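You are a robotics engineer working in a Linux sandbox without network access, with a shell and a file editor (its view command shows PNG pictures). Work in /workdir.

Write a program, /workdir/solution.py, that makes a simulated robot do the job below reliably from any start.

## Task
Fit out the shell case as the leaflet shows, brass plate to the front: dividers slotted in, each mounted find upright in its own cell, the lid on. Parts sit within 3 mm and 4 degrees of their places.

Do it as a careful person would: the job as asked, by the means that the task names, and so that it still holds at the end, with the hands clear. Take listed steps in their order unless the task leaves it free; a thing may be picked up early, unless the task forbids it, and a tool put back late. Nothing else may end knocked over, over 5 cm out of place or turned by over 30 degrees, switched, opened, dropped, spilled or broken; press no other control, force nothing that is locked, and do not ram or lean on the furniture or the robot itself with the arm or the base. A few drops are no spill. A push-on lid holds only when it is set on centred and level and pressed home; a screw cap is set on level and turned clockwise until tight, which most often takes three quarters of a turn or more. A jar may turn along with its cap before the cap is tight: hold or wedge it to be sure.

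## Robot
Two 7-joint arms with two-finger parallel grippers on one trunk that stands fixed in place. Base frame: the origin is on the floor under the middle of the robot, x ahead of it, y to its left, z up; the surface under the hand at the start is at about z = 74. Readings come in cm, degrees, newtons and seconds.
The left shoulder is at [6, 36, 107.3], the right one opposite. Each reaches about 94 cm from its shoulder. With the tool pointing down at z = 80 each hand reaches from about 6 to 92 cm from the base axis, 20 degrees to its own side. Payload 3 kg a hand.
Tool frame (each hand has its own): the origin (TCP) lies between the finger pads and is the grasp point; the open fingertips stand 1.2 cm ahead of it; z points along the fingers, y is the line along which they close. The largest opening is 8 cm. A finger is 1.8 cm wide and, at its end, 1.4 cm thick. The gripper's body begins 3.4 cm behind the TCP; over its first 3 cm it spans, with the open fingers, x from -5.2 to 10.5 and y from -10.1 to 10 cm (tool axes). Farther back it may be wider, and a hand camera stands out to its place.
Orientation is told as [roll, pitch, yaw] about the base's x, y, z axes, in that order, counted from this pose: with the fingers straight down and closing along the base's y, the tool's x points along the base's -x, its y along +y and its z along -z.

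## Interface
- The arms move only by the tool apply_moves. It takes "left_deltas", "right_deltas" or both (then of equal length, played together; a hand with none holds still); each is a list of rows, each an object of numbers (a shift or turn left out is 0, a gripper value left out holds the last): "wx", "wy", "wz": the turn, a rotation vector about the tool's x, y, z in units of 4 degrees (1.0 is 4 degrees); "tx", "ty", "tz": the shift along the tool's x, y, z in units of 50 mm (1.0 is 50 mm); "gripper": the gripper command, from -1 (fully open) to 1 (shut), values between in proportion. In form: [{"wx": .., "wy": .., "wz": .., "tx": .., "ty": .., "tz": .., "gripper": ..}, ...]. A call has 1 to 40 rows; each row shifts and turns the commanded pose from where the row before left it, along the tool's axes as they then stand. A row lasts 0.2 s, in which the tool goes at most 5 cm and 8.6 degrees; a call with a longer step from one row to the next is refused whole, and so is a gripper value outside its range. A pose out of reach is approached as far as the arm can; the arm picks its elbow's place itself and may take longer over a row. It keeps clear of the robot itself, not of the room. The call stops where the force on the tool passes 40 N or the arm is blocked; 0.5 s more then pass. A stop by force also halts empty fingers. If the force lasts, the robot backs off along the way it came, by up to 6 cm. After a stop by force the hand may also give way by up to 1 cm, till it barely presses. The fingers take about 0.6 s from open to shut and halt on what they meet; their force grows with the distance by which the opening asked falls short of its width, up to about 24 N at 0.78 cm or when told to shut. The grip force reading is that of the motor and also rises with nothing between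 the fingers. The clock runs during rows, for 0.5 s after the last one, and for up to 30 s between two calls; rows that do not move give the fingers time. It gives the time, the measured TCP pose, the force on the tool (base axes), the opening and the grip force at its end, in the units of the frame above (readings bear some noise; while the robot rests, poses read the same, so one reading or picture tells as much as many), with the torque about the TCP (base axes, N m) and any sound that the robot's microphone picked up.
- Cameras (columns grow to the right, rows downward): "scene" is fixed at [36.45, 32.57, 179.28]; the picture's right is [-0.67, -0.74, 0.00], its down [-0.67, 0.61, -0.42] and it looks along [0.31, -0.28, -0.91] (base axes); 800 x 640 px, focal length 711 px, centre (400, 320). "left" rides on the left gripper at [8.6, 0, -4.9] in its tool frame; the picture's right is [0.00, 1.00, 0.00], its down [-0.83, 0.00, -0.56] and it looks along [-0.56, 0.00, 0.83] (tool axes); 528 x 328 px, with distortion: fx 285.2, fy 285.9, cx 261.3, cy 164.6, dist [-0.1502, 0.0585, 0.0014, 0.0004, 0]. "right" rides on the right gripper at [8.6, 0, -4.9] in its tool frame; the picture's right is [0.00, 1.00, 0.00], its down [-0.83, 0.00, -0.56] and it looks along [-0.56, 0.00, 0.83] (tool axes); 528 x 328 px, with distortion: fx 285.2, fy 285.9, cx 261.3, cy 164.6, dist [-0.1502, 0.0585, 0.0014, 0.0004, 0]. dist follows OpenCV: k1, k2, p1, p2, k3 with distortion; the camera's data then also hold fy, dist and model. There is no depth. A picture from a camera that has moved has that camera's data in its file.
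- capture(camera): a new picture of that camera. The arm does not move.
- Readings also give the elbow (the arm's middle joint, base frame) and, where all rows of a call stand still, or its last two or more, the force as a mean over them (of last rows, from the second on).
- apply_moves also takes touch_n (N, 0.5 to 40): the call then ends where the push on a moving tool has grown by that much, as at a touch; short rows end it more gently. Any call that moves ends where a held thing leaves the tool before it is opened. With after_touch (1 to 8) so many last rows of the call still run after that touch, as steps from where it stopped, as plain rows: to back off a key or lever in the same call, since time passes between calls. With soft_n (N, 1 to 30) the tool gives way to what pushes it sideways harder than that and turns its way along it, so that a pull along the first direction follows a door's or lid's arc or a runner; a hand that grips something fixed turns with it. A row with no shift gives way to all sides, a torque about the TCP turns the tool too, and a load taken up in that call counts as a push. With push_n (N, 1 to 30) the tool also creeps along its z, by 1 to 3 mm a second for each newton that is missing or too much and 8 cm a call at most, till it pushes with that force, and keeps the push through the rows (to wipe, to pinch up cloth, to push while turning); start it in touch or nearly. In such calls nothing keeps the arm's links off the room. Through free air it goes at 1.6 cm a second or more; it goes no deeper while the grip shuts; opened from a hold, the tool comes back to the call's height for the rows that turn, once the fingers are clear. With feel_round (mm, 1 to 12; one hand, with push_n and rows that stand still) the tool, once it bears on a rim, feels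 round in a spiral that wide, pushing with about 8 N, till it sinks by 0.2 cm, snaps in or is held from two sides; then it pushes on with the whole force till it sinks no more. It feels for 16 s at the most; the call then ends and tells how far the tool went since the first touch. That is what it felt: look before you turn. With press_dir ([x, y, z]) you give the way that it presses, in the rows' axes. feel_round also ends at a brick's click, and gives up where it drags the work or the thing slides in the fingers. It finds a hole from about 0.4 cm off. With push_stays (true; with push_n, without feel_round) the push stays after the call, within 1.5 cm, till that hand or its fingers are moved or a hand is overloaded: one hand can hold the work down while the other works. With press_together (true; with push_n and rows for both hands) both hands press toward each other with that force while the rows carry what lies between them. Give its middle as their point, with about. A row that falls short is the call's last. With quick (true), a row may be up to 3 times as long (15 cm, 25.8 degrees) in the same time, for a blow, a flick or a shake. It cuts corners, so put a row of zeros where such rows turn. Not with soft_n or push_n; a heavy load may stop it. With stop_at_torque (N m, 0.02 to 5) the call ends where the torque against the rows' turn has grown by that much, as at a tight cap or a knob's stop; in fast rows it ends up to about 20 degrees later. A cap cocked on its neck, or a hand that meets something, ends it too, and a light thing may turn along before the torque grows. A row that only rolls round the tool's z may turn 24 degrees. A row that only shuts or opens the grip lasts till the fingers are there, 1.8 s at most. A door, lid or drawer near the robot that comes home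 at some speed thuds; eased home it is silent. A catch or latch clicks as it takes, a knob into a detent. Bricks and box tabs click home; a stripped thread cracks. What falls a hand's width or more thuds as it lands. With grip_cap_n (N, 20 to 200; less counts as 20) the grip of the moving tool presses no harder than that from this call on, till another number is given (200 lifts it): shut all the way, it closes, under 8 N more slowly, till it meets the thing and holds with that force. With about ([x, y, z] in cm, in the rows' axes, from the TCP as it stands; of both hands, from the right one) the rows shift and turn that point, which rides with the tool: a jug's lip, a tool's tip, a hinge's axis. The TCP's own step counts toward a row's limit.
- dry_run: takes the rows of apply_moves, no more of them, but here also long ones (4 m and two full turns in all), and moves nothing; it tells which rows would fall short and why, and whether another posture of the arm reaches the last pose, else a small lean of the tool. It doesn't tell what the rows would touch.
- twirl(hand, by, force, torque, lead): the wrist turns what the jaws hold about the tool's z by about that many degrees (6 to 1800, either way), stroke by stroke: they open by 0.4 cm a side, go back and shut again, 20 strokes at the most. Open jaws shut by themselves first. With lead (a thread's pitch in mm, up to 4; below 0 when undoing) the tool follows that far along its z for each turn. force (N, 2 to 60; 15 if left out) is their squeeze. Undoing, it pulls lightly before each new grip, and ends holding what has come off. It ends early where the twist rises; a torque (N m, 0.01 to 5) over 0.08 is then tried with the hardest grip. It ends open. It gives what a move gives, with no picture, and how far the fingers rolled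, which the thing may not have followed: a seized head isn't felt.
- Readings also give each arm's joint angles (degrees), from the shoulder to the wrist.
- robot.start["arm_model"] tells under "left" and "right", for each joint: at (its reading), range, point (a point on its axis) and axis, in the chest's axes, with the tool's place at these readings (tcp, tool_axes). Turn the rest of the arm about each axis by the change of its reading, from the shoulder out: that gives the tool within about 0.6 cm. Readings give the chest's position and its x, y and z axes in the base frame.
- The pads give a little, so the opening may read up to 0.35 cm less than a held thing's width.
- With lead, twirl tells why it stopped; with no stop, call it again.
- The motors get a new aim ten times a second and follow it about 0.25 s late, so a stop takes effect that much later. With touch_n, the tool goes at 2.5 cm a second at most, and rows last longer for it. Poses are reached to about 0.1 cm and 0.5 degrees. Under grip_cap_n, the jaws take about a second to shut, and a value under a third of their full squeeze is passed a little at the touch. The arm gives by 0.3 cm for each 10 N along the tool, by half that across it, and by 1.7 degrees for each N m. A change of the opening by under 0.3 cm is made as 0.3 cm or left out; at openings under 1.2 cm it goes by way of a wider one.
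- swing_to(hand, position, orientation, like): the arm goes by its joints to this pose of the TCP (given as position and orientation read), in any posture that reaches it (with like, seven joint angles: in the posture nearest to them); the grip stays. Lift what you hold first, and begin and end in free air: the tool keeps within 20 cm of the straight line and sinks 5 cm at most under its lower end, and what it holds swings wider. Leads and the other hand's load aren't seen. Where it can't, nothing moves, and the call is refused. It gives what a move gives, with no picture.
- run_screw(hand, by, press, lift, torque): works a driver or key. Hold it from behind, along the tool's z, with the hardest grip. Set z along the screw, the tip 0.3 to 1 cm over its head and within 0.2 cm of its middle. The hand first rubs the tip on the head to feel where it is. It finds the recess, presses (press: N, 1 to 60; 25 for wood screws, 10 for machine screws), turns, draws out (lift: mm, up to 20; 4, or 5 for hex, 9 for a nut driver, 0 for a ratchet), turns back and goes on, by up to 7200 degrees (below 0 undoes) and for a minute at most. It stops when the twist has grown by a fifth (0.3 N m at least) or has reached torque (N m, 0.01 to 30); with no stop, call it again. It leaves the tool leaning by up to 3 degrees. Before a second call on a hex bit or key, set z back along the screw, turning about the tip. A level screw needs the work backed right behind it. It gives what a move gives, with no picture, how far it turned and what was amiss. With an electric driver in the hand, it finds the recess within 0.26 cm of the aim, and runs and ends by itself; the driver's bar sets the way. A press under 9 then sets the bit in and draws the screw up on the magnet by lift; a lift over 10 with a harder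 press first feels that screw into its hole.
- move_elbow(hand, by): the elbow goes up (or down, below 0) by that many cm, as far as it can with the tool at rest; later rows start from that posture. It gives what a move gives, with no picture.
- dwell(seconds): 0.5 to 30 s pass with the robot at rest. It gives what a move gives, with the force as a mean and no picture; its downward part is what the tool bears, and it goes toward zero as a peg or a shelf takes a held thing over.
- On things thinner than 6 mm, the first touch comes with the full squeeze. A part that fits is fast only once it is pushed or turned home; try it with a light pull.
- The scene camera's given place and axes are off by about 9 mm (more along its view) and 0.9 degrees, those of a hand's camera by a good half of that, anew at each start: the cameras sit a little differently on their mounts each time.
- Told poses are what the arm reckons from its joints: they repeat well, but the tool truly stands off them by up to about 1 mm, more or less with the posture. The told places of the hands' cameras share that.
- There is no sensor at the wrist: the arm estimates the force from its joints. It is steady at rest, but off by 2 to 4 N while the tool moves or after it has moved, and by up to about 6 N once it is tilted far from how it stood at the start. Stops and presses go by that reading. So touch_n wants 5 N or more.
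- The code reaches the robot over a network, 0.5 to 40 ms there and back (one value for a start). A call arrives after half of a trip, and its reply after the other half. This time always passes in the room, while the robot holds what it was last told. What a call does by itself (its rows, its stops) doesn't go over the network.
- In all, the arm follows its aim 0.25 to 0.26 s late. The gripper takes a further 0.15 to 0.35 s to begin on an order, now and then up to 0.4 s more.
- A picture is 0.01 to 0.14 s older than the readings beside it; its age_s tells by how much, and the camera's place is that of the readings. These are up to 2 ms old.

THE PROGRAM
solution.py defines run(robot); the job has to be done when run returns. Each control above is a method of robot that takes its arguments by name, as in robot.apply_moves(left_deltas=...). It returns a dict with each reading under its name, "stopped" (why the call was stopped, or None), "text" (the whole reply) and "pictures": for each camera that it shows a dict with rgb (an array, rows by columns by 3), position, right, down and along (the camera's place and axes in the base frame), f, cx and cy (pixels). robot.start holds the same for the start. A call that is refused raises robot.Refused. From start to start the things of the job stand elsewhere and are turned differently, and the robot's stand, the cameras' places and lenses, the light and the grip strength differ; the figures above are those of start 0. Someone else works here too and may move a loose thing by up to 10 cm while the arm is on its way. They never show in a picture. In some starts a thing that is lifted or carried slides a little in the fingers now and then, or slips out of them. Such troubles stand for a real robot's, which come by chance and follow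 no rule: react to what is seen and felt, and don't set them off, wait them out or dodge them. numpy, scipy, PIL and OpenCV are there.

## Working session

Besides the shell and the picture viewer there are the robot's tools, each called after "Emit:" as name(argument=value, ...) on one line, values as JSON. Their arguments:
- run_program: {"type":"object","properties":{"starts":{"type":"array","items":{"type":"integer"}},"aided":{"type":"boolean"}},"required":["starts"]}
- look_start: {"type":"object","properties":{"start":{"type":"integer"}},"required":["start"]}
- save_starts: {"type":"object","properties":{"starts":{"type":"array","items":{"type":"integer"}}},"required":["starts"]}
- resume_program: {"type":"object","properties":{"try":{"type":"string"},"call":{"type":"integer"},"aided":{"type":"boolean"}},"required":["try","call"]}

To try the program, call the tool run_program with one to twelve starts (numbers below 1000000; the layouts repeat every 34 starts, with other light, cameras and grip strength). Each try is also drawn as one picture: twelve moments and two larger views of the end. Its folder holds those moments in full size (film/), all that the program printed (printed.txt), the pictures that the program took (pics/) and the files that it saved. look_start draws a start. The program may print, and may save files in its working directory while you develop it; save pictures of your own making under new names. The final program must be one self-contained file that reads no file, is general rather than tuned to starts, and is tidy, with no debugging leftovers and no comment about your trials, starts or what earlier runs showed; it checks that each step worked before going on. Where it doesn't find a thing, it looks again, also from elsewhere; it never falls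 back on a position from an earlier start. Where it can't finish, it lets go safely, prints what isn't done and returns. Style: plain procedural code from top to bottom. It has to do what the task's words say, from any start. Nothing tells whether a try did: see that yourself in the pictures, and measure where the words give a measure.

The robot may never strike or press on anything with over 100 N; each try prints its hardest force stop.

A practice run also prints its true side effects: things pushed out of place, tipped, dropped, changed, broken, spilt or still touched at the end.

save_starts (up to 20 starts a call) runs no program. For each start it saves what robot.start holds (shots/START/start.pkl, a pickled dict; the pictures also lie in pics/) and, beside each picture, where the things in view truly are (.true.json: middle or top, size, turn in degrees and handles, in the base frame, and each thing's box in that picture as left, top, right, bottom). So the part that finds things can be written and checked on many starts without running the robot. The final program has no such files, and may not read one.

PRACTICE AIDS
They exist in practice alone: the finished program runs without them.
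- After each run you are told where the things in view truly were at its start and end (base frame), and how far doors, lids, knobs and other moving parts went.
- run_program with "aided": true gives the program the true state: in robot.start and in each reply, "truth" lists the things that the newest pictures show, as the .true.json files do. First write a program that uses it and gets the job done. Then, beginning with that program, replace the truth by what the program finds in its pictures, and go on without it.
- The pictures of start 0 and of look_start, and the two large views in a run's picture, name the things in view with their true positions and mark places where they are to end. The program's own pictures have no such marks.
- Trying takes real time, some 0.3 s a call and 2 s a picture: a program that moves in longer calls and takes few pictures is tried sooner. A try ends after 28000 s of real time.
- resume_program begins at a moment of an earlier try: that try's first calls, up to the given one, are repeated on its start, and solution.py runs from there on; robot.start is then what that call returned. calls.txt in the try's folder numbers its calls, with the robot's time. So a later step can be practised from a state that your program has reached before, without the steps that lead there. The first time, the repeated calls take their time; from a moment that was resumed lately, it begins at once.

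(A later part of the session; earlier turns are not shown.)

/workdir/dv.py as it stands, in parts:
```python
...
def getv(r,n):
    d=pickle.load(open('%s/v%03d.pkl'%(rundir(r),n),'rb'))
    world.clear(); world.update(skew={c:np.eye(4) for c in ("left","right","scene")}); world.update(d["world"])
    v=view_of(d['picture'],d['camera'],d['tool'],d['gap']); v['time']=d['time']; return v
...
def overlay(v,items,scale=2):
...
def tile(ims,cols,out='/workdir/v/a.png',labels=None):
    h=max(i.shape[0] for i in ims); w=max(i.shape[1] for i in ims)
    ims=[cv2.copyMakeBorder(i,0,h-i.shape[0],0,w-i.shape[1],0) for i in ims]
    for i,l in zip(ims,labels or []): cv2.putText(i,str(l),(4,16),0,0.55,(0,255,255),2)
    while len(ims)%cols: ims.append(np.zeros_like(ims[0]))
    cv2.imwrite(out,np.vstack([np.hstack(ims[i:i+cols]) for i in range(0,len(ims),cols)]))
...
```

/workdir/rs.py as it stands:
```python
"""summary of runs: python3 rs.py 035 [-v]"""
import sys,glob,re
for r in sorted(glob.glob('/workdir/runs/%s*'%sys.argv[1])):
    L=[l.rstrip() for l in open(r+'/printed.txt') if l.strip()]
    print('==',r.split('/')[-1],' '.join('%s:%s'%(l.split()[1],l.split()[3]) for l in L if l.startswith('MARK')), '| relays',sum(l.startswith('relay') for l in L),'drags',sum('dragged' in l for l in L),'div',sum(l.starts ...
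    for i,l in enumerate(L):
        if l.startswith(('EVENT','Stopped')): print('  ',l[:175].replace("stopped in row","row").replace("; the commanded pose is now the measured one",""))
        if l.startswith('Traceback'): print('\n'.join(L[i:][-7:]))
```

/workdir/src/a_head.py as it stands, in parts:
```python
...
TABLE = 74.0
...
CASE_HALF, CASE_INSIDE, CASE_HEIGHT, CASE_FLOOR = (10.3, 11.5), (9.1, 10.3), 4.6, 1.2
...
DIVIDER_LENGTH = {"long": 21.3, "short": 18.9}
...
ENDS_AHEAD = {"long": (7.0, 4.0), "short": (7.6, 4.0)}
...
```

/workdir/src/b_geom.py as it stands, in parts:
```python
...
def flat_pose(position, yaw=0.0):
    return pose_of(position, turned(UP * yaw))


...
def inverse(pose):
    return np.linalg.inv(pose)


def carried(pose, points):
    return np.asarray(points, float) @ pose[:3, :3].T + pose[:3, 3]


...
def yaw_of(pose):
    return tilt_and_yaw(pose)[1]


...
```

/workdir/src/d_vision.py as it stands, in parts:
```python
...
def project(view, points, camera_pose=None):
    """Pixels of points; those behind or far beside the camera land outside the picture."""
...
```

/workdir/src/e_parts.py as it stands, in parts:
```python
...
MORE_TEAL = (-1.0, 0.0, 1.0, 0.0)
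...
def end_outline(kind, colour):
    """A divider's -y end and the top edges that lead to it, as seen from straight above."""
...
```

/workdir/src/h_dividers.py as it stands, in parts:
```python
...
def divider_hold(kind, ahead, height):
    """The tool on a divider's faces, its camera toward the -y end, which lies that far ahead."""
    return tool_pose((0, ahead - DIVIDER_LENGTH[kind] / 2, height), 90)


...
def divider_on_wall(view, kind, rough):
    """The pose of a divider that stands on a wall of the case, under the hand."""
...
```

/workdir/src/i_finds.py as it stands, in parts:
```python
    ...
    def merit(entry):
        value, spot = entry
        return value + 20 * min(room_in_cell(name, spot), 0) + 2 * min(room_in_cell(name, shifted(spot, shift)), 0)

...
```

Emit:
run_program(starts=[100,103,108,104,106], aided=true)

```text
start 100: the program ran to its end; ended at 1519 s after 982 calls; force stops 0; side effects: none; picture: runs/052_start100/film.png
truly, at the start (base frame, cm): long divider middle [86.1, 38.6, 76.1], turned -88.0 degrees; short divider middle [87.0, -18.5, 76.1], turned -91.0 degrees; long divider middle [90.9, 38.8, 76.1], turned -88.0 degrees; short divider middle [91.8, -18.5, 76.1], turned -91.0 degrees; mounted pink scallop middle [72.6, -26.1, 75.8], turned -91.0 degrees; mounted green sea glass middle [61.5, -12.2, 75.6], turned -99.0 degrees; mounted white sand dollar middle [81.4, -17.6, 75.7], turned 104.0 degrees; mounted brown cockle middle [59.5, -28.8, 75.7], turned -66.0 degrees; mounted orange starfish middle [79.7, -6.6, 75.8], turned 110.0 degrees; mounted purple scallop middle [66.7, -29.9, 75.8], turned -18.0 degrees; mounted blue sea glass middle [81.6, -26.7, 75.6], turned -16.0 degrees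; mounted beige whelk middle [72.8, -10.5, 76.1], turned -45.0 degrees; mounted yellow cockle middle [72.7, -18.3, 75.9], turned -114.0 degrees; glazed case lid middle [71.1, 38.1, 76.5], turned -88.0 degrees; mounted shell board middle [77.2, -18.4, 74.8], turned -91.0 degrees
truly, at the end (base frame, cm): long divider middle [78.7, 10.1, 76.5], turned -92.0 degrees; short divider middle [75.8, 13.7, 76.5], turned 178.0 degrees; long divider middle [72.5, 10.3, 76.5], turned -92.0 degrees; short divider middle [75.5, 6.7, 76.5], turned 178.0 degrees; mounted pink scallop middle [82.0, 17.0, 76.2], turned -91.0 degrees; mounted green sea glass middle [81.8, 9.9, 76.0], turned -92.0 degrees; mounted white sand dollar middle [81.6, 3.1, 76.1], turned 124.0 degrees; mounted brown cockle middle [76.0, 17.2, 76.3], turned -92.0 degrees; mounted orange starfish middle [75.7, 10.1, 76.2], turned 124.0 degrees; mounted purple scallop middle [75.4, 3.4, 76.2], turned -92.0 degrees; mounted blue sea glass middle [69.6, 17.3, 76.0], turned -92.0 degrees; mounted beige whelk middle [69.6, 10.5, 76.5], turned -91.0 degrees; mounted yellow cockle middle [69.3, 3.5, 76.3], turned -92.0 degrees; glazed case lid middle [75.7, 10.3, 79.7], turned -92.0 degrees; case lid board middle [76.3, 38.2, 74.8], turned -89.0 degrees

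start 103: the program ran to its end; ended at 683 s after 449 calls; force stops 0; side effects: none; picture: runs/052_start103/film.png
truly, at the start (base frame, cm): long divider middle [85.4, 34.3, 76.1], turned -86.0 degrees; short divider middle [86.7, -25.4, 76.1], turned -93.0 degrees; long divider middle [90.2, 34.6, 76.1], turned -86.0 degrees; short divider middle [91.5, -25.7, 76.1], turned -93.0 degrees; mounted pink scallop middle [72.0, -32.4, 75.8], turned -93.0 degrees; mounted green sea glass middle [60.5, -15.1, 75.6], turned -147.0 degrees; mounted white sand dollar middle [79.9, -25.1, 75.7], turned -93.0 degrees; mounted brown cockle middle [65.0, -35.3, 75.9], turned -61.0 degrees; mounted orange starfish middle [79.3, -19.5, 75.8], turned -95.0 degrees; mounted purple scallop middle [68.1, -19.6, 75.8], turned -37.0 degrees; mounted blue sea glass middle [79.5, -32.9, 75.6], turned -70.0 degrees; mounted beige whelk middle [72.5, -13.4, 76.1], turned 100.0 degrees; mounted yellow cockle middle [74.2, -26.7, 75.9], turned 80.0 degrees; glazed case lid middle [70.5, 33.3, 76.5], turned -86.0 degrees; shell case middle [78.8, 4.5, 76.3], turned -90.0 degrees; mounted shell board middle [76.9, -24.9, 74.8], turned -93.0 degrees
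truly, at the end (base frame, cm): long divider middle [78.4, 4.8, 76.5], turned -91.0 degrees; short divider middle [86.9, -25.5, 76.1], turned -93.0 degrees; long divider middle [88.1, 34.5, 75.0], turned -87.0 degrees; short divider middle [91.7, -25.7, 76.1], turned -93.0 degrees; mounted pink scallop middle [72.3, -32.4, 75.8], turned -93.0 degrees; mounted green sea glass middle [63.1, -15.0, 75.6], turned -147.0 degrees; mounted white sand dollar middle [80.2, -25.1, 75.7], turned -93.0 degrees; mounted brown cockle middle [65.2, -35.3, 75.9], turned -61.0 degrees; mounted orange starfish middle [79.6, -19.6, 75.8], turned -95.0 degrees; mounted purple scallop middle [68.3, -19.6, 75.8], turned -38.0 degrees; mounted blue sea glass middle [79.7, -32.8, 75.6], turned -70.0 degrees; mounted beige whelk middle [72.8, -13.4, 76.1], turned 100.0 degrees; mounted yellow cockle middle [74.5, -26.6, 75.9], turned 80.0 degrees; glazed case lid middle [70.5, 33.3, 76.5], turned -86.0 degrees; case lid board middle [75.8, 33.7, 74.8], turned -86.0 degrees

start 108: the program ran to its end; ended at 534 s after 363 calls; force stops 0; side effects: none; picture: runs/052_start108/film.png
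truly, at the start (base frame, cm): long divider middle [81.2, 34.8, 76.1], turned -91.0 degrees; short divider middle [82.6, -23.5, 76.1], turned -90.0 degrees; long divider middle [86.0, 34.7, 76.1], turned -91.0 degrees; short divider middle [87.4, -23.5, 76.1], turned -90.0 degrees; mounted pink scallop middle [68.3, -31.3, 75.8], turned -90.0 degrees; mounted green sea glass middle [61.1, -18.4, 75.6], turned -39.0 degrees; mounted white sand dollar middle [77.4, -23.5, 75.7], turned -67.0 degrees; mounted brown cockle middle [56.3, -36.2, 75.9], turned -136.0 degrees; mounted orange starfish middle [75.5, -14.0, 75.8], turned -38.0 degrees; mounted purple scallop middle [57.2, -25.2, 75.8], turned -91.0 degrees; mounted blue sea glass middle [75.8, -31.3, 75.6], turned -67.0 degrees; mounted beige whelk middle [68.3, -15.7, 76.1], turned -44.0 degrees; mounted yellow cockle middle [68.3, -23.5, 75.9], turned -113.0 degrees; glazed case lid middle [66.2, 35.1, 76.5], turned -91.0 degrees; mounted shell board middle [72.8, -23.5, 74.8], turned -90.0 degrees; shell case middle [73.8, 4.5, 76.3], turned -90.0 degrees
truly, at the end (base frame, cm): long divider middle [79.8, 34.9, 76.1], turned -91.0 degrees; short divider middle [82.6, -23.6, 76.1], turned -90.0 degrees; long divider middle [84.6, 34.7, 76.1], turned -91.0 degrees; short divider middle [87.4, -23.6, 76.1], turned -90.0 degrees; mounted pink scallop middle [68.2, -31.3, 75.8], turned -90.0 degrees; mounted green sea glass middle [61.1, -18.4, 75.6], turned -39.0 degrees; mounted white sand dollar middle [77.3, -23.6, 75.7], turned -68.0 degrees; mounted brown cockle middle [58.2, -12.9, 75.9], turned -136.0 degrees; mounted orange starfish middle [75.5, -14.1, 75.8], turned -38.0 degrees; mounted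 purple scallop middle [57.1, -25.1, 75.8], turned -91.0 degrees; mounted blue sea glass middle [75.7, -31.4, 75.6], turned -67.0 degrees; mounted beige whelk middle [68.3, -15.7, 76.1], turned -44.0 degrees; mounted yellow cockle middle [68.3, -23.5, 75.9], turned -113.0 degrees; glazed case lid middle [64.8, 35.1, 76.5], turned -91.0 degrees; case lid board middle [70.0, 35.0, 74.8], turned -91.0 degrees; mounted shell board middle [72.7, -23.6, 74.8], turned -90.0 degrees

start 104: the program ran to its end; ended at 1385 s after 906 calls; force stops 0; side effects: none; picture: runs/052_start104/film.png
truly, at the start (base frame, cm): long divider middle [81.0, 44.9, 76.1], turned -85.0 degrees; short divider middle [82.6, -13.5, 76.1], turned -90.0 degrees; long divider middle [85.8, 45.3, 76.1], turned -85.0 degrees; short divider middle [87.4, -13.5, 76.1], turned -90.0 degrees; mounted pink scallop middle [68.2, -22.2, 75.8], turned 44.0 degrees; mounted green sea glass middle [58.2, -4.3, 75.6], turned 62.0 degrees; mounted white sand dollar middle [76.2, -10.3, 75.7], turned -2.0 degrees; mounted brown cockle middle [58.7, -24.1, 75.9], turned -7.0 degrees; mounted orange starfish middle [76.4, -2.6, 75.8], turned 5.0 degrees; mounted purple scallop middle [62.4, -15.2, 75.8], turned 87.0 degrees; mounted blue sea glass middle [75.8, -21.3, 75.6], turned -67.0 degrees; mounted beige whelk middle [68.3, -5.7, 76.1], turned -44.0 degrees; mounted yellow cockle middle [68.3, -13.5, 75.9], turned -113.0 degrees; glazed case lid middle [66.1, 43.5, 76.5], turned -85.0 degrees; mounted shell board middle [72.8, -13.5, 74.8], turned -90.0 degrees; shell case middle [73.8, 14.5, 76.3], turned -90.0 degrees
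truly, at the end (base frame, cm): long divider middle [73.0, 14.9, 76.5], turned -90.0 degrees; short divider middle [70.0, 18.4, 76.5], turned -179.0 degrees; long divider middle [66.9, 14.9, 76.5], turned -90.0 degrees; short divider middle [70.0, 11.4, 76.5], turned -180.0 degrees; mounted pink scallop middle [76.1, 22.1, 76.2], turned -87.0 degrees; mounted green sea glass middle [76.3, 15.0, 76.0], turned -92.0 degrees; mounted white sand dollar middle [76.1, 8.0, 76.1], turned -17.0 degrees; mounted brown cockle middle [69.8, 21.9, 76.3], turned -88.0 degrees; mounted orange starfish middle [70.0, 14.9, 76.2], turned -19.0 degrees; mounted purple scallop middle [69.9, 7.9, 76.2], turned -91.0 degrees; mounted blue sea glass middle [63.7, 21.9, 76.0], turned -90.0 degrees; mounted beige whelk middle [63.9, 15.0, 76.5], turned -90.0 degrees; mounted yellow cockle middle [63.8, 7.9, 76.3], turned -90.0 degrees; glazed case lid middle [64.7, 43.4, 76.5], turned -85.0 degrees; case lid board middle [69.9, 43.9, 74.8], turned -85.0 degrees; shell case middle [70.0, 14.9, 76.3], turned -90.0 degrees

start 106: the program ran to its end; ended at 1329 s after 850 calls; force stops 0; side effects: none; picture: runs/052_start106/film.png
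truly, at the start (base frame, cm): long divider middle [80.6, 35.2, 76.1], turned -90.0 degrees; short divider middle [82.6, -23.5, 76.1], turned -90.0 degrees; long divider middle [85.4, 35.2, 76.1], turned -90.0 degrees; short divider middle [87.4, -23.5, 76.1], turned -90.0 degrees; mounted pink scallop middle [68.5, -29.6, 75.8], turned -171.0 degrees; mounted green sea glass middle [56.4, -17.4, 75.6], turned 59.0 degrees; mounted white sand dollar middle [75.8, -23.5, 75.7], turned -90.0 degrees; mounted brown cockle middle [58.0, -36.4, 75.9], turned 80.0 degrees; mounted orange starfish middle [77.5, -13.0, 75.8], turned 79.0 degrees; mounted purple scallop middle [57.7, -27.6, 75.8], turned 24.0 degrees; mounted blue sea glass middle [75.8, -31.3, 75.6], turned -67.0 degrees; mounted beige whelk middle [67.7, -10.9, 76.1], turned 25.0 degrees; mounted yellow cockle middle [68.3, -23.5, 75.9], turned -113.0 degrees; glazed case lid middle [65.8, 32.1, 76.5], turned -7.0 degrees; case lid board middle [70.8, 35.1, 74.8], turned -90.0 degrees; shell case middle [73.8, 4.5, 76.3], turned -90.0 degrees
truly, at the end (base frame, cm): long divider middle [73.2, 4.3, 76.5], turned 90.0 degrees; short divider middle [70.1, 7.8, 76.5], turned -180.0 degrees; long divider middle [67.0, 4.3, 76.5], turned -90.0 degrees; short divider middle [70.1, 0.8, 76.5], turned 0.0 degrees; mounted pink scallop middle [76.2, 11.4, 76.2], turned -90.0 degrees; mounted green sea glass middle [76.4, 4.3, 76.0], turned -91.0 degrees; mounted white sand dollar middle [76.3, -2.7, 76.1], turned -90.0 degrees; mounted brown cockle middle [70.0, 11.5, 76.3], turned -90.0 degrees; mounted orange starfish middle [70.1, 4.4, 76.2], turned 53.0 degrees; mounted purple scallop middle [70.2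, -2.6, 76.2], turned -90.0 degrees; mounted blue sea glass middle [63.9, 11.3, 76.0], turned -90.0 degrees; mounted beige whelk middle [63.9, 4.5, 76.5], turned -90.0 degrees; mounted yellow cockle middle [63.9, -2.6, 76.3], turned -90.0 degrees; glazed case lid middle [70.0, 4.3, 79.7], turned 90.0 degrees; case lid board middle [69.9, 35.1, 74.8], turned -90.0 degrees; mounted shell board middle [72.9, -23.6, 74.8], turned -90.0 degrees
```

```bash
cd /workdir; python3 rs.py 052 | cut -c1-220; for s in 103 108 100; do echo "== $s"; grep -h "calibrate\|^divider\|gripped\|on wall\|held\|step\|T long div\|T short div\|RESULT\|Stopped\|MARK slotted" runs/052_start$s/printed.txt | sed '/MARK slotted/q' | grep -v " 76.1\]" | cut -c1-130 | head -62; done
```

```text
== 052_start100 looked:36 tidied:55 drawn:98 slotted:379 placed:792 checked:883 shut:953 end:982 | relays 3 drags 0 div 4 gauges 5 lid 9
== 052_start103 looked:36 tidied:52 drawn:110 end:449 | relays 1 drags 0 div 2 gauges 8 lid 0
   Stopped: a long divider does not go into its slots. Not fitted: a long divider, a short divider, a short divider, the pink scallop, the green sea glass, the white sand dollar,
== 052_start104 looked:36 tidied:36 drawn:78 slotted:363 end:906 | relays 9 drags 0 div 4 gauges 5 lid 0
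   Stopped: the purple scallop is not in its cell. Not fitted: the purple scallop, the lid.
== 052_start106 looked:36 tidied:79 drawn:124 slotted:366 placed:724 checked:803 shut:835 end:850 | relays 4 drags 0 div 4 gauges 4 lid 1
== 052_start108 looked:36 tidied:52 drawn:95 end:363 | relays 1 drags 0 div 1 gauges 6 lid 0
   Stopped: a long divider does not go into its slots. Not fitted: a long divider, a long divider, a short divider, a short divider, the pink scallop, the green sea glass, the wh
== 103
calibrate left 0.97 [-0.58 -0.22 -0.44 -0.72  0.01  1.21] [78.89 4.49 74.00 | y -0.03 t 0.00 0.00]
calibrate right 0.98 [ 0.43  0.25 -0.61 -0.15  0.38  0.52] [78.92 4.32 74.00 | y 0.03 t 0.00 0.00]
   gripped right t=79 [60.59 -15.24 76.87 | y -55.53 t -0.05 -0.28] F [-0.4, -0.9, 2.3] gap 3.52 32.3  
divider ('long', (3.1, 0.0), 0.0) left merit 0.36 [80.18 33.76 74.80 | y -176.35 t 0.00 0.00] 2.2 180
   gripped left t=227 [79.93 37.46 77.00 | y -86.27 t -0.19 -0.21] F [-1.2, 0.2, 0.9] gap 0.36 32.8  
   on wall [0.15 0.20 0.00 | y -0.38 t 0.20 -0.20]
   held 29 [0.11 -0.01 0.00 | y 0.03 t 0.00 0.00] 0.51 [0.   0.   0.17 0.03 0.01 0.  ]
   step [0.03 0.15 3.53 | y -0.06 t 3.20 -0.21] [-2.7, -0.8, 7.6] True
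   step [0.04 -0.16 3.17 | y 0.14 t 2.90 -0.19] [-2.1, -0.4, 4.1] True
   step [-0.04 -0.09 2.91 | y 0.14 t -0.20 -0.00] [-2.1, 1.1, 1.3] True
   step [-0.03 -0.03 2.29 | y -0.26 t -0.40 -0.60] [-1.1, 0.2, 0.0]
      T long divider [73.2, 4.7, 78.2] -1.0 10
   on wall [-0.37 0.04 0.03 | y 0.07 t 0.30 0.10]
   held 33 [0.13 -0.04 0.00 | y -0.10 t 0.00 0.00] 0.49 [0.   0.   0.17 0.03 0.01 0.  ]
   step [0.03 0.13 3.38 | y -0.25 t 3.00 0.19] [-3.6, 0.4, 1.9] True
   step [-0.04 -0.04 3.40 | y -0.26 t 3.10 -0.01] [-2.7, 0.5, -0.8] True
   step [-0.02 -0.05 2.85 | y 0.04 t 0.10 0.20] [-2.5, 0.8, -0.2] True
   step [-0.01 -0.01 0.03 | y 0.14 t -0.20 0.20] [-0.4, 2.1, 1.4]
      T long divider [73.3, 4.6, 76.5] 0.0 0
RESULT divider [-0.13 -0.41 0.21 | y 0.91 t 1.07 4.15]
divider ('long', (-3.1, 0.0), 0.0) left merit 0.34 [85.13 34.12 74.80 | y -176.17 t 0.00 0.00] 2.2 180
   gripped left t=347 [84.84 37.75 77.04 | y -86.27 t 0.09 0.11] F [-0.5, -0.2, 0.0] gap 0.36 33.0  
   on wall [0.01 0.05 0.17 | y -0.15 t 0.40 -0.00]
   held 41 [0.13 -0.03 0.00 | y 0.02 t 0.00 0.00] 0.49 [0.   0.   0.17 0.03 0.01 0.  ]
   step [-0.01 0.18 3.57 | y -0.13 t 3.10 0.09] [-1.6, -1.4, 8.4] True
   step [-0.04 0.05 3.56 | y -0.02 t 3.30 0.40] [-0.4, -6.5, 15.2] True
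   step [-0.05 -0.01 3.48 | y -0.02 t 2.30 0.30] [-3.5, -2.9, 20.2] False
      T long divider [73.3, 4.6, 76.5] 0.0 0
      T long divider [67.4, 4.7, 79.9] 0.0 0
   on wall [-0.15 0.08 -0.02 | y 0.02 t 0.70 0.10]
   held 45 [0.15 -0.01 0.00 | y -0.07 t 0.00 0.00] 0.49 [0.   0.   0.17 0.03 0.01 0.  ]
   step [-0.04 0.22 3.58 | y -0.01 t 3.10 0.20] [-1.6, -1.6, 8.5] True
   step [-0.02 -0.04 3.58 | y 0.10 t 3.20 0.41] [-1.6, -4.6, 16.4] True
   step [-0.01 -0.10 3.56 | y 0.08 t 3.00 0.11] [-2.2, 0.5, 1.7] False
      T long divider [73.3, 4.6, 76.5] 0.0 0
      T long divider [67.3, 4.8, 79.9] 0.0 0
   on wall [-0.16 0.14 0.04 | y 0.13 t 1.10 0.20]
   held 49 [0.14 -0.01 0.00 | y -0.03 t 0.00 0.00] 0.49 [0.   0.   0.17 0.03 0.01 0.  ]
   step [-0.03 0.17 3.41 | y 0.02 t 3.20 -0.30] [-1.5, -2.2, 1.4] True
   step [0.02 -0.07 3.39 | y -0.08 t 3.20 -0.30] [-0.5, -2.4, 2.1] True
   step [-0.07 -0.10 2.83 | y 0.14 t -0.10 -0.00] [-1.1, 1.4, 2.2] True
   step [-0.07 -0.04 1.13 | y -0.06 t 0.00 0.20] [-0.3, 0.7, 0.5]
      T long divider [73.2, 4.8, 76.5] 0.0 0
      T long divider [67.3, 4.5, 78.2] 0.0 10
   on wall [-0.30 0.17 0.01 | y 0.29 t 0.50 0.30]
   held 53 [0.18 -0.06 0.00 | y -0.05 t 0.00 0.00] 0.48 [0.   0.   0.18 0.03 0.01 0.  ]
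   step [-0.07 0.17 3.57 | y 0.20 t 3.00 0.11] [0.0, 0.7, 8.3] True
   step [-0.02 0.12 3.57 | y -0.01 t 3.20 -0.10] [-1.6, 2.9, 0.3] False
      T long divider [73.2, 4.8, 76.5] 0.0 0
      T long divider [67.4, 5.1, 79.9] -1.0 0
   on wall [-0.26 0.09 0.01 | y 0.04 t 0.80 0.30]
   held 57 [0.15 0.00 0.00 | y -0.10 t 0.00 0.00] 0.48 [0.   0.   0.18 0.03 0.01 0.  ]
   step [0.03 0.21 3.37 | y -0.32 t 2.90 -0.01] [-0.7, 1.1, 2.8] True
   step [0.02 -0.06 3.40 | y 0.18 t 2.90 0.01] [-0.8, 0.3, 0.5] True
   step [0.01 -0.07 2.84 | y 0.08 t -0.10 -0.00] [-0.1, -0.5, 1.2] True
   step [0.02 0.01 1.14 | y 0.07 t -0.20 -0.40] [-0.5, -0.5, 2.1]
      T long divider [73.2, 4.8, 76.5] 0.0 0
      T long divider [67.3, 4.4, 78.3] -1.0 10
   on wall [-0.26 0.07 0.02 | y 0.09 t 0.70 0.30]
   held 61 [0.14 -0.04 0.00 | y -0.04 t 0.00 0.00] 0.48 [0.   0.   0.18 0.03 0.01 0.  ]
   step [0.01 0.12 3.40 | y 0.24 t 2.90 -0.19] [0.0, -0.3, 4.5] True
   step [-0.01 -0.04 3.43 | y 0.15 t 3.10 -0.09] [-2.6, -2.3, 5.8] True
== 108
calibrate left 0.97 [-0.58  0.24  0.66  0.69 -0.33  0.9 ] [73.76 4.58 74.00 | y 0.16 t 0.00 0.00]
calibrate right 0.96 [-0.85 -0.03  0.45 -0.07 -0.4  -0.82] [73.77 4.57 74.00 | y -0.22 t 0.00 0.00]
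   gripped right t=76 [56.54 -36.24 76.80 | y -45.01 t -0.14 0.00] F [-0.5, 0.6, 2.3] gap 3.5 41.8  
divider ('long', (3.1, 0.0), 0.0) left merit 0.36 [79.91 34.88 74.80 | y 178.65 t 0.00 0.00] 2.2 180
   gripped left t=200 [79.95 38.47 77.04 | y -90.99 t -0.10 0.10] F [1.5, -0.1, 1.2] gap 0.35 43.3  
   on wall [0.14 -0.08 0.01 | y -0.10 t -0.00 -0.40]
   held 27 [-0.26 -0.02 0.00 | y 0.01 t 0.00 0.00] 0.45 [0.   0.   0.19 0.03 0.01 0.  ]
   step [-0.09 0.20 3.57 | y 0.12 t 3.20 0.21] [0.4, -3.4, 9.6] True
   step [-0.04 -0.14 3.25 | y 0.22 t 2.70 0.01] [2.0, -3.7, 9.5] True
   step [0.10 -0.02 2.76 | y -0.19 t 0.10 -0.30] [1.8, -0.1, 1.2] True
   step [0.06 -0.02 2.69 | y -0.28 t -0.30 -0.30] [-0.4, 0.2, 5.2]
      T long divider [67.9, 4.6, 78.8] 0.0 6
   on wall [0.04 -0.06 0.01 | y 0.12 t 0.60 -0.10]
   held 31 [-0.22 -0.03 0.00 | y 0.06 t 0.00 0.00] 0.45 [0.   0.   0.2  0.03 0.01 0.  ]
   step [-0.06 0.17 3.55 | y 0.07 t 3.10 0.20] [3.6, -2.0, 9.1] True
   step [-0.03 -0.12 3.20 | y 0.16 t 2.70 -0.30] [1.9, -3.7, 8.2] True
   step [0.04 -0.00 2.78 | y -0.13 t -0.50 0.10] [2.3, -0.7, 0.5] True
   step [-0.00 -0.01 2.51 | y -0.33 t -0.80 0.31] [3.5, -0.6, 6.8]
      T long divider [67.7, 4.5, 78.6] -1.0 7
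   on wall [0.28 0.09 0.02 | y 0.18 t 0.50 -0.10]
   held 35 [-0.22 -0.60 0.00 | y 0.10 t 0.00 0.00] 0.39 [0.   0.   0.15 0.02 0.5  0.  ]
   step [0.03 0.13 3.37 | y 0.04 t 2.90 -0.10] [0.9, -0.3, 1.5] True
   step [0.03 -0.08 3.41 | y 0.04 t 2.90 -0.10] [0.6, 0.2, 1.5] True
   step [0.02 -0.09 2.78 | y -0.15 t -0.00 0.00] [-0.3, 0.8, 4.6] True
   step [0.01 -0.04 1.16 | y 0.05 t 0.20 0.20] [0.1, 0.1, 2.8]
      T long divider [67.5, 3.6, 78.3] -2.0 10
   on wall [0.24 -0.00 0.88 | y 0.05 t 0.30 -0.20]
   held 39 [-0.08 0.85 0.00 | y -0.36 t 0.00 0.00] 0.49 [0.   0.   0.16 0.02 0.01 0.  ]
   step [-0.03 0.23 3.51 | y 0.02 t 3.00 0.12] [-0.2, -4.0, 7.0] True
   step [0.11 -0.09 3.33 | y 0.01 t 3.10 -0.18] [0.4, -0.4, 2.7] True
   step [0.01 -0.06 2.86 | y -0.18 t -0.20 -0.10] [-0.7, -0.1, 1.4] True
   step [-0.00 0.14 1.47 | y -0.28 t -0.20 0.10] [-1.3, -7.9, 17.0]
      T long divider [67.6, 4.9, 78.2] -2.0 9
   on wall [0.10 0.04 -0.70 | y 0.35 t 0.80 -0.30]
   held 43 [0.39 -0.17 0.00 | y 0.15 t 0.00 0.00] 0.46 [0.   0.   0.21 0.03 0.01 0.  ]
   step [-0.05 0.14 3.33 | y 0.09 t 2.90 -0.00] [0.8, -1.3, 1.5] True
   step [0.05 -0.08 3.45 | y 0.09 t 3.00 -0.10] [1.4, -3.2, 1.8] True
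   step [-0.07 -0.06 2.79 | y 0.19 t -0.10 -0.10] [-0.1, -0.3, 1.5] True
   step [0.03 -0.01 1.13 | y -0.01 t 0.10 -0.00] [-0.1, 0.1, 1.2]
      T long divider [68.1, 4.1, 78.2] -1.0 10
   on wall [-0.52 -0.04 1.08 | y -0.28 t 0.70 -0.30]
   held 47 [0.25 0.16 0.00 | y -0.86 t 0.00 0.00] 0.55 [0.   0.   0.24 0.04 0.01 0.  ]
   step [0.00 0.22 3.42 | y -0.04 t 3.20 -0.05] [0.6, -4.4, 7.9] True
   step [0.04 -0.10 3.25 | y -0.14 t 3.10 -0.06] [0.6, -0.9, 1.8] True
   step [0.01 -0.02 2.90 | y -0.04 t 0.11 -0.40] [-0.9, -0.9, 1.6] True
   step [-0.04 0.05 1.24 | y 0.07 t -0.10 0.10] [-0.1, -0.4, 3.1]
      T long divider [68.0, 5.5, 78.2] 0.0 10
Stopped: a long divider does not go into its slots. Not fitted: a long divider, a long divider, a short divider, a short divider, 
== 100
calibrate left 0.94 [ 0.43 -0.04  0.1  -0.23 -1.07  0.99] [78.81 9.49 74.00 | y -0.16 t 0.00 0.00]
calibrate right 0.98 [0.07 0.42 0.11 0.1  0.36 1.17] [78.80 9.60 74.00 | y 0.00 t 0.00 0.00]
   gripped right t=78 [59.17 -28.67 76.58 | y 31.61 t -0.36 -23.07] F [2.1, -0.6, -1.0] gap 3.6 24.2  
divider ('long', (3.1, 0.0), 0.0) left merit 0.36 [79.63 38.40 74.80 | y -178.29 t 0.00 0.00] 2.2 180
   gripped left t=218 [79.47 42.09 76.99 | y -88.42 t 0.20 0.01] F [1.4, 1.1, 1.0] gap 0.36 24.1  
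   on wall [-0.06 0.08 -0.01 | y -0.03 t 0.10 -0.00]
   held 28 [0.08 0.05 0.00 | y -0.29 t 0.00 0.00] 0.63 [0.   0.   0.23 0.04 0.01 0.  ]
   step [0.02 0.07 3.49 | y -0.14 t 2.80 0.01] [2.4, 1.1, -0.8] True
   step [-0.04 -0.05 3.44 | y 0.27 t 3.20 0.13] [2.0, 0.7, -1.4] True
   step [-0.03 -0.07 2.83 | y 0.06 t 0.20 -0.30] [-0.8, 1.1, -0.9] True
   step [-0.01 -0.00 -0.00 | y 0.06 t -0.20 0.10] [1.0, 1.1, 3.5]
      T long divider [73.2, 9.6, 76.5] 0.0 0
RESULT divider [0.12 -0.00 0.11 | y 0.07 t -0.04 -0.00]
divider ('long', (-3.1, 0.0), 0.0) left merit 0.35 [84.45 38.52 74.80 | y -178.12 t 0.00 0.00] 2.2 180
   gripped left t=304 [84.27 42.24 77.04 | y -88.52 t 0.00 0.00] F [1.1, 0.0, 0.9] gap 0.36 23.8  
   on wall [0.08 -0.08 0.01 | y -0.25 t -0.10 -0.10]
   held 36 [0.08 0.03 0.00 | y -0.32 t 0.00 0.00] 0.63 [0.   0.   0.24 0.04 0.01 0.  ]
   step [-0.03 0.20 3.44 | y 0.11 t 3.20 0.32] [1.7, 0.1, -0.3] True
   step [0.05 -0.04 3.43 | y -0.21 t 3.10 -0.19] [0.2, -1.6, 0.7] True
   step [-0.05 -0.05 2.89 | y 0.10 t 0.10 0.20] [0.2, 2.2, -0.7] True
   step [-0.01 -0.02 0.01 | y -0.00 t -0.10 -0.10] [1.1, 1.3, 2.3]
      T long divider [73.3, 9.6, 76.5] -1.0 0
      T long divider [67.1, 9.7, 76.5] -1.0 0
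RESULT divider [0.08 -0.00 0.09 | y 0.05 t -0.02 0.03]
divider ('short', (0.0, 3.5), 90.0) right merit 0.23 [78.23 -18.39 74.80 | y -1.22 t 0.00 0.00] 2.2 180
   gripped right t=390 [78.20 -20.15 76.96 | y 88.82 t 0.20 -0.10] F [-0.2, -0.3, 0.0] gap 0.36 24.1  
   on wall [0.03 0.00 -0.03 | y 0.01 t 0.00 0.00]
   held 44 [-0.03 0.00 0.00 | y -0.45 t 0.00 0.00] 0.68 [0.   0.   0.13 0.02 0.5  0.  ]
   step [-0.01 0.12 3.28 | y -0.32 t 2.50 0.11] [0.1, 0.7, 0.1] True
   step [0.01 -0.03 3.32 | y 0.08 t 2.80 0.13] [2.5, -1.2, 0.2] True
   step [0.00 0.03 2.78 | y -0.12 t -0.10 0.10] [0.5, 0.5, 0.3] True
   step [-0.00 0.02 -0.01 | y -0.02 t -0.20 -0.40] [0.8, -0.7, 0.9]
      T short divider [70.2, 13.2, 76.5] -90.0 0
RESULT divider [0.00 -0.00 -0.01 | y -0.00 t -0.01 -0.16]
divider ('short', (0.0, -3.5), 90.0) right merit 0.24 [83.17 -18.43 74.80 | y -1.05 t 0.00 0.00] 2.2 180
   gripped right t=480 [82.97 -20.37 76.96 | y 89.22 t -0.10 0.00] F [0.4, -0.8, -0.2] gap 0.36 23.3  
   on wall [0.01 -0.01 -0.06 | y 0.27 t 0.00 0.00]
   held 52 [-0.06 0.00 0.00 | y -0.35 t 0.00 0.00] 0.69 [0.   0.   0.17 0.02 0.5  0.  ]
   step [-0.00 0.13 3.36 | y 0.25 t 3.10 0.03] [0.0, 0.8, -0.4] True
   step [-0.06 -0.05 3.31 | y -0.05 t 2.60 0.11] [3.2, 0.5, -1.3] True
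   step [0.01 0.01 3.01 | y -0.15 t 0.70 -0.10] [0.2, -0.2, 0.4] False
      T short divider [70.2, 13.2, 76.5] -91.0 0
      T short divider [70.1, 6.3, 79.5] -91.0 1
   on wall [0.08 0.06 0.01 | y 0.45 t -0.10 -0.00]
   held 56 [-0.05 0.00 0.00 | y -0.41 t 0.00 0.00] 0.75 [0.   0.   0.16 0.02 0.5  0.  ]
   step [-0.04 0.15 3.31 | y -0.01 t 3.10 0.22] [0.9, 0.0, -0.5] True
   step [-0.02 -0.03 3.40 | y 0.28 t 2.90 -0.07] [3.7, 1.1, 0.6] True
   step [-0.02 -0.08 2.84 | y 0.08 t -0.10 -0.20] [-0.9, -1.6, -0.4] True
   step [0.01 0.03 -0.03 | y -0.12 t -0.30 -0.20] [0.5, 0.5, 3.8]
      T short divider [70.2, 13.3, 76.5] -90.0 0
      T short divider [70.1, 6.3, 76.5] -90.0 0
RESULT divider [-0.02 -0.00 0.00 | y -0.00 t -0.00 -0.14]
MARK slotted call 379 t=578
```

```bash
cd /workdir && grep -n "end_outline" src/*.py | cut -c1-150; sed -n 1,21p src/e_parts.py; cat > t_w.py <<'EOF'
from dv import *
import re
def wall_views(pat):
    out=[]
    for r in sorted(glob.glob(pat)):
        L=open(r+'/printed.txt').read().split('\n'); cur=None
        for i,l in enumerate(L):
            m=re.match(r"divider \('(\w+)'.*\) (left|right) merit.*\] ([\d.]+) (\d+)",l)
            if m: cur=m.group(1); first=True
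            if l.startswith('   on wall') and cur and L[i+1].startswith('   held') and first:
                first=False
                out.append((r,int(L[i+1].split()[1]),cur,L[i+1][:70]))
    return out
def rough_of(v,kind):
    ahead=ENDS_AHEAD[kind][0]
    r=v['tool']@inverse(divider_hold(kind,ahead,2.2))
    return flat_pose((*r[:2,3],TABLE+CASE_HEIGHT),yaw_of(r))
if __name__=='__main__':
    ims=[]
    for r,n,kind in (('runs/052_start108',27,'long'),('runs/052_start103',41,'long'),('runs/052_start100',28,'long'),('runs/052_start100',44,'short')):
        v=getv(r,n); v['n']=n; rough=rough_of(v,kind)
        print(carried(inverse(rough),v['pose'][:3,3]))
        pose=divider_on_wall(v,kind,rough)
        im=overlay(v,[(pose,end_outline(kind,MORE_TEAL))],3)
        for x in (-0.2,0.2):
            for z,c in ((0,(255,0,0)),(2.6,(0,255,255))):
                P=project(v,carried(rough,np.array([[x,y-DIVIDER_LENGTH[kind]/2,z] for y in np.arange(0,6,0.4)])))
                for p in P: cv2.circle(im,tuple(((p+.5)*3-.5).round().astype(int).tolist()),2,c,-1)
        ims.append(im[:900,600:1000])
    tile(ims,4)
EOF
python3 t_w.py
```

```text
src/e_parts.py:101:def end_outline(kind, colour):
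src/h_dividers.py:73:    seen, share, _ = fit_outline([view], seen, end_outline(kind, ANY_CHANGE), (0, 0, 0.5, 0.3, 0.3, 0), (4, 2))
src/h_dividers.py:103:    fits = [fit_outline([view], rough @ pose_of((0, slid, 0)), end_outline(kind, MORE_TEAL), (0, 0, 0.5, 0.15, 0.5, 0), (width, 


# ---------------------------------------------------------------- the parts' outlines

# Weights of red, green, blue and warmth that rise across an edge.
LESS_TEAL = (1.0, 0.0, -1.0, 0.0)
MORE_TEAL = (-1.0, 0.0, 1.0, 0.0)
WARMER = (0.0, 0.0, 0.0, 1.0)
GREENER = (-0.5, 1.0, -0.5, 0.0)
LESS_BLUE = (0.0, 0.0, -1.0, 0.0)
BRIGHTER = (0.4, 0.4, 0.2, 0.0)
DARKER = (-0.3, -0.5, -0.3, 0.0)
ANY_CHANGE = (0.0, 0.0, 0.0, 0.0)
ON_TABLE = (0, 0, 3, 2, 2, 0)


def walls():
    """For each wall of an upright box: its axis, its outward direction and its direction."""
    return [(k, side * np.eye(3)[k], np.eye(3)[1 - k]) for k in (0, 1) for side in (-1, 1)]


[ -0.81 -12.04   6.24]
   held 27 [-0.26 -0.02 0.00 | y 0.01 t 0.00 0.00] 0.45 [0.   0.   0.19 0.03 0.01 0.  ]
[  0.64 -11.6    6.28]
   held 41 [0.13 -0.03 0.00 | y 0.02 t 0.00 0.00] 0.49 [0.   0.   0.17 0.03 0.01 0.  ]
[  0.26 -12.66   5.74]
   held 28 [0.08 0.05 0.00 | y -0.29 t 0.00 0.00] 0.63 [0.   0.   0.23 0.04 0.01 0.  ]
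[-0.15 -9.54  6.36]
   held 44 [-0.03 0.00 0.00 | y -0.45 t 0.00 0.00] 0.68 [0.   0.   0.13 0.02 0.5  0.  ]
```

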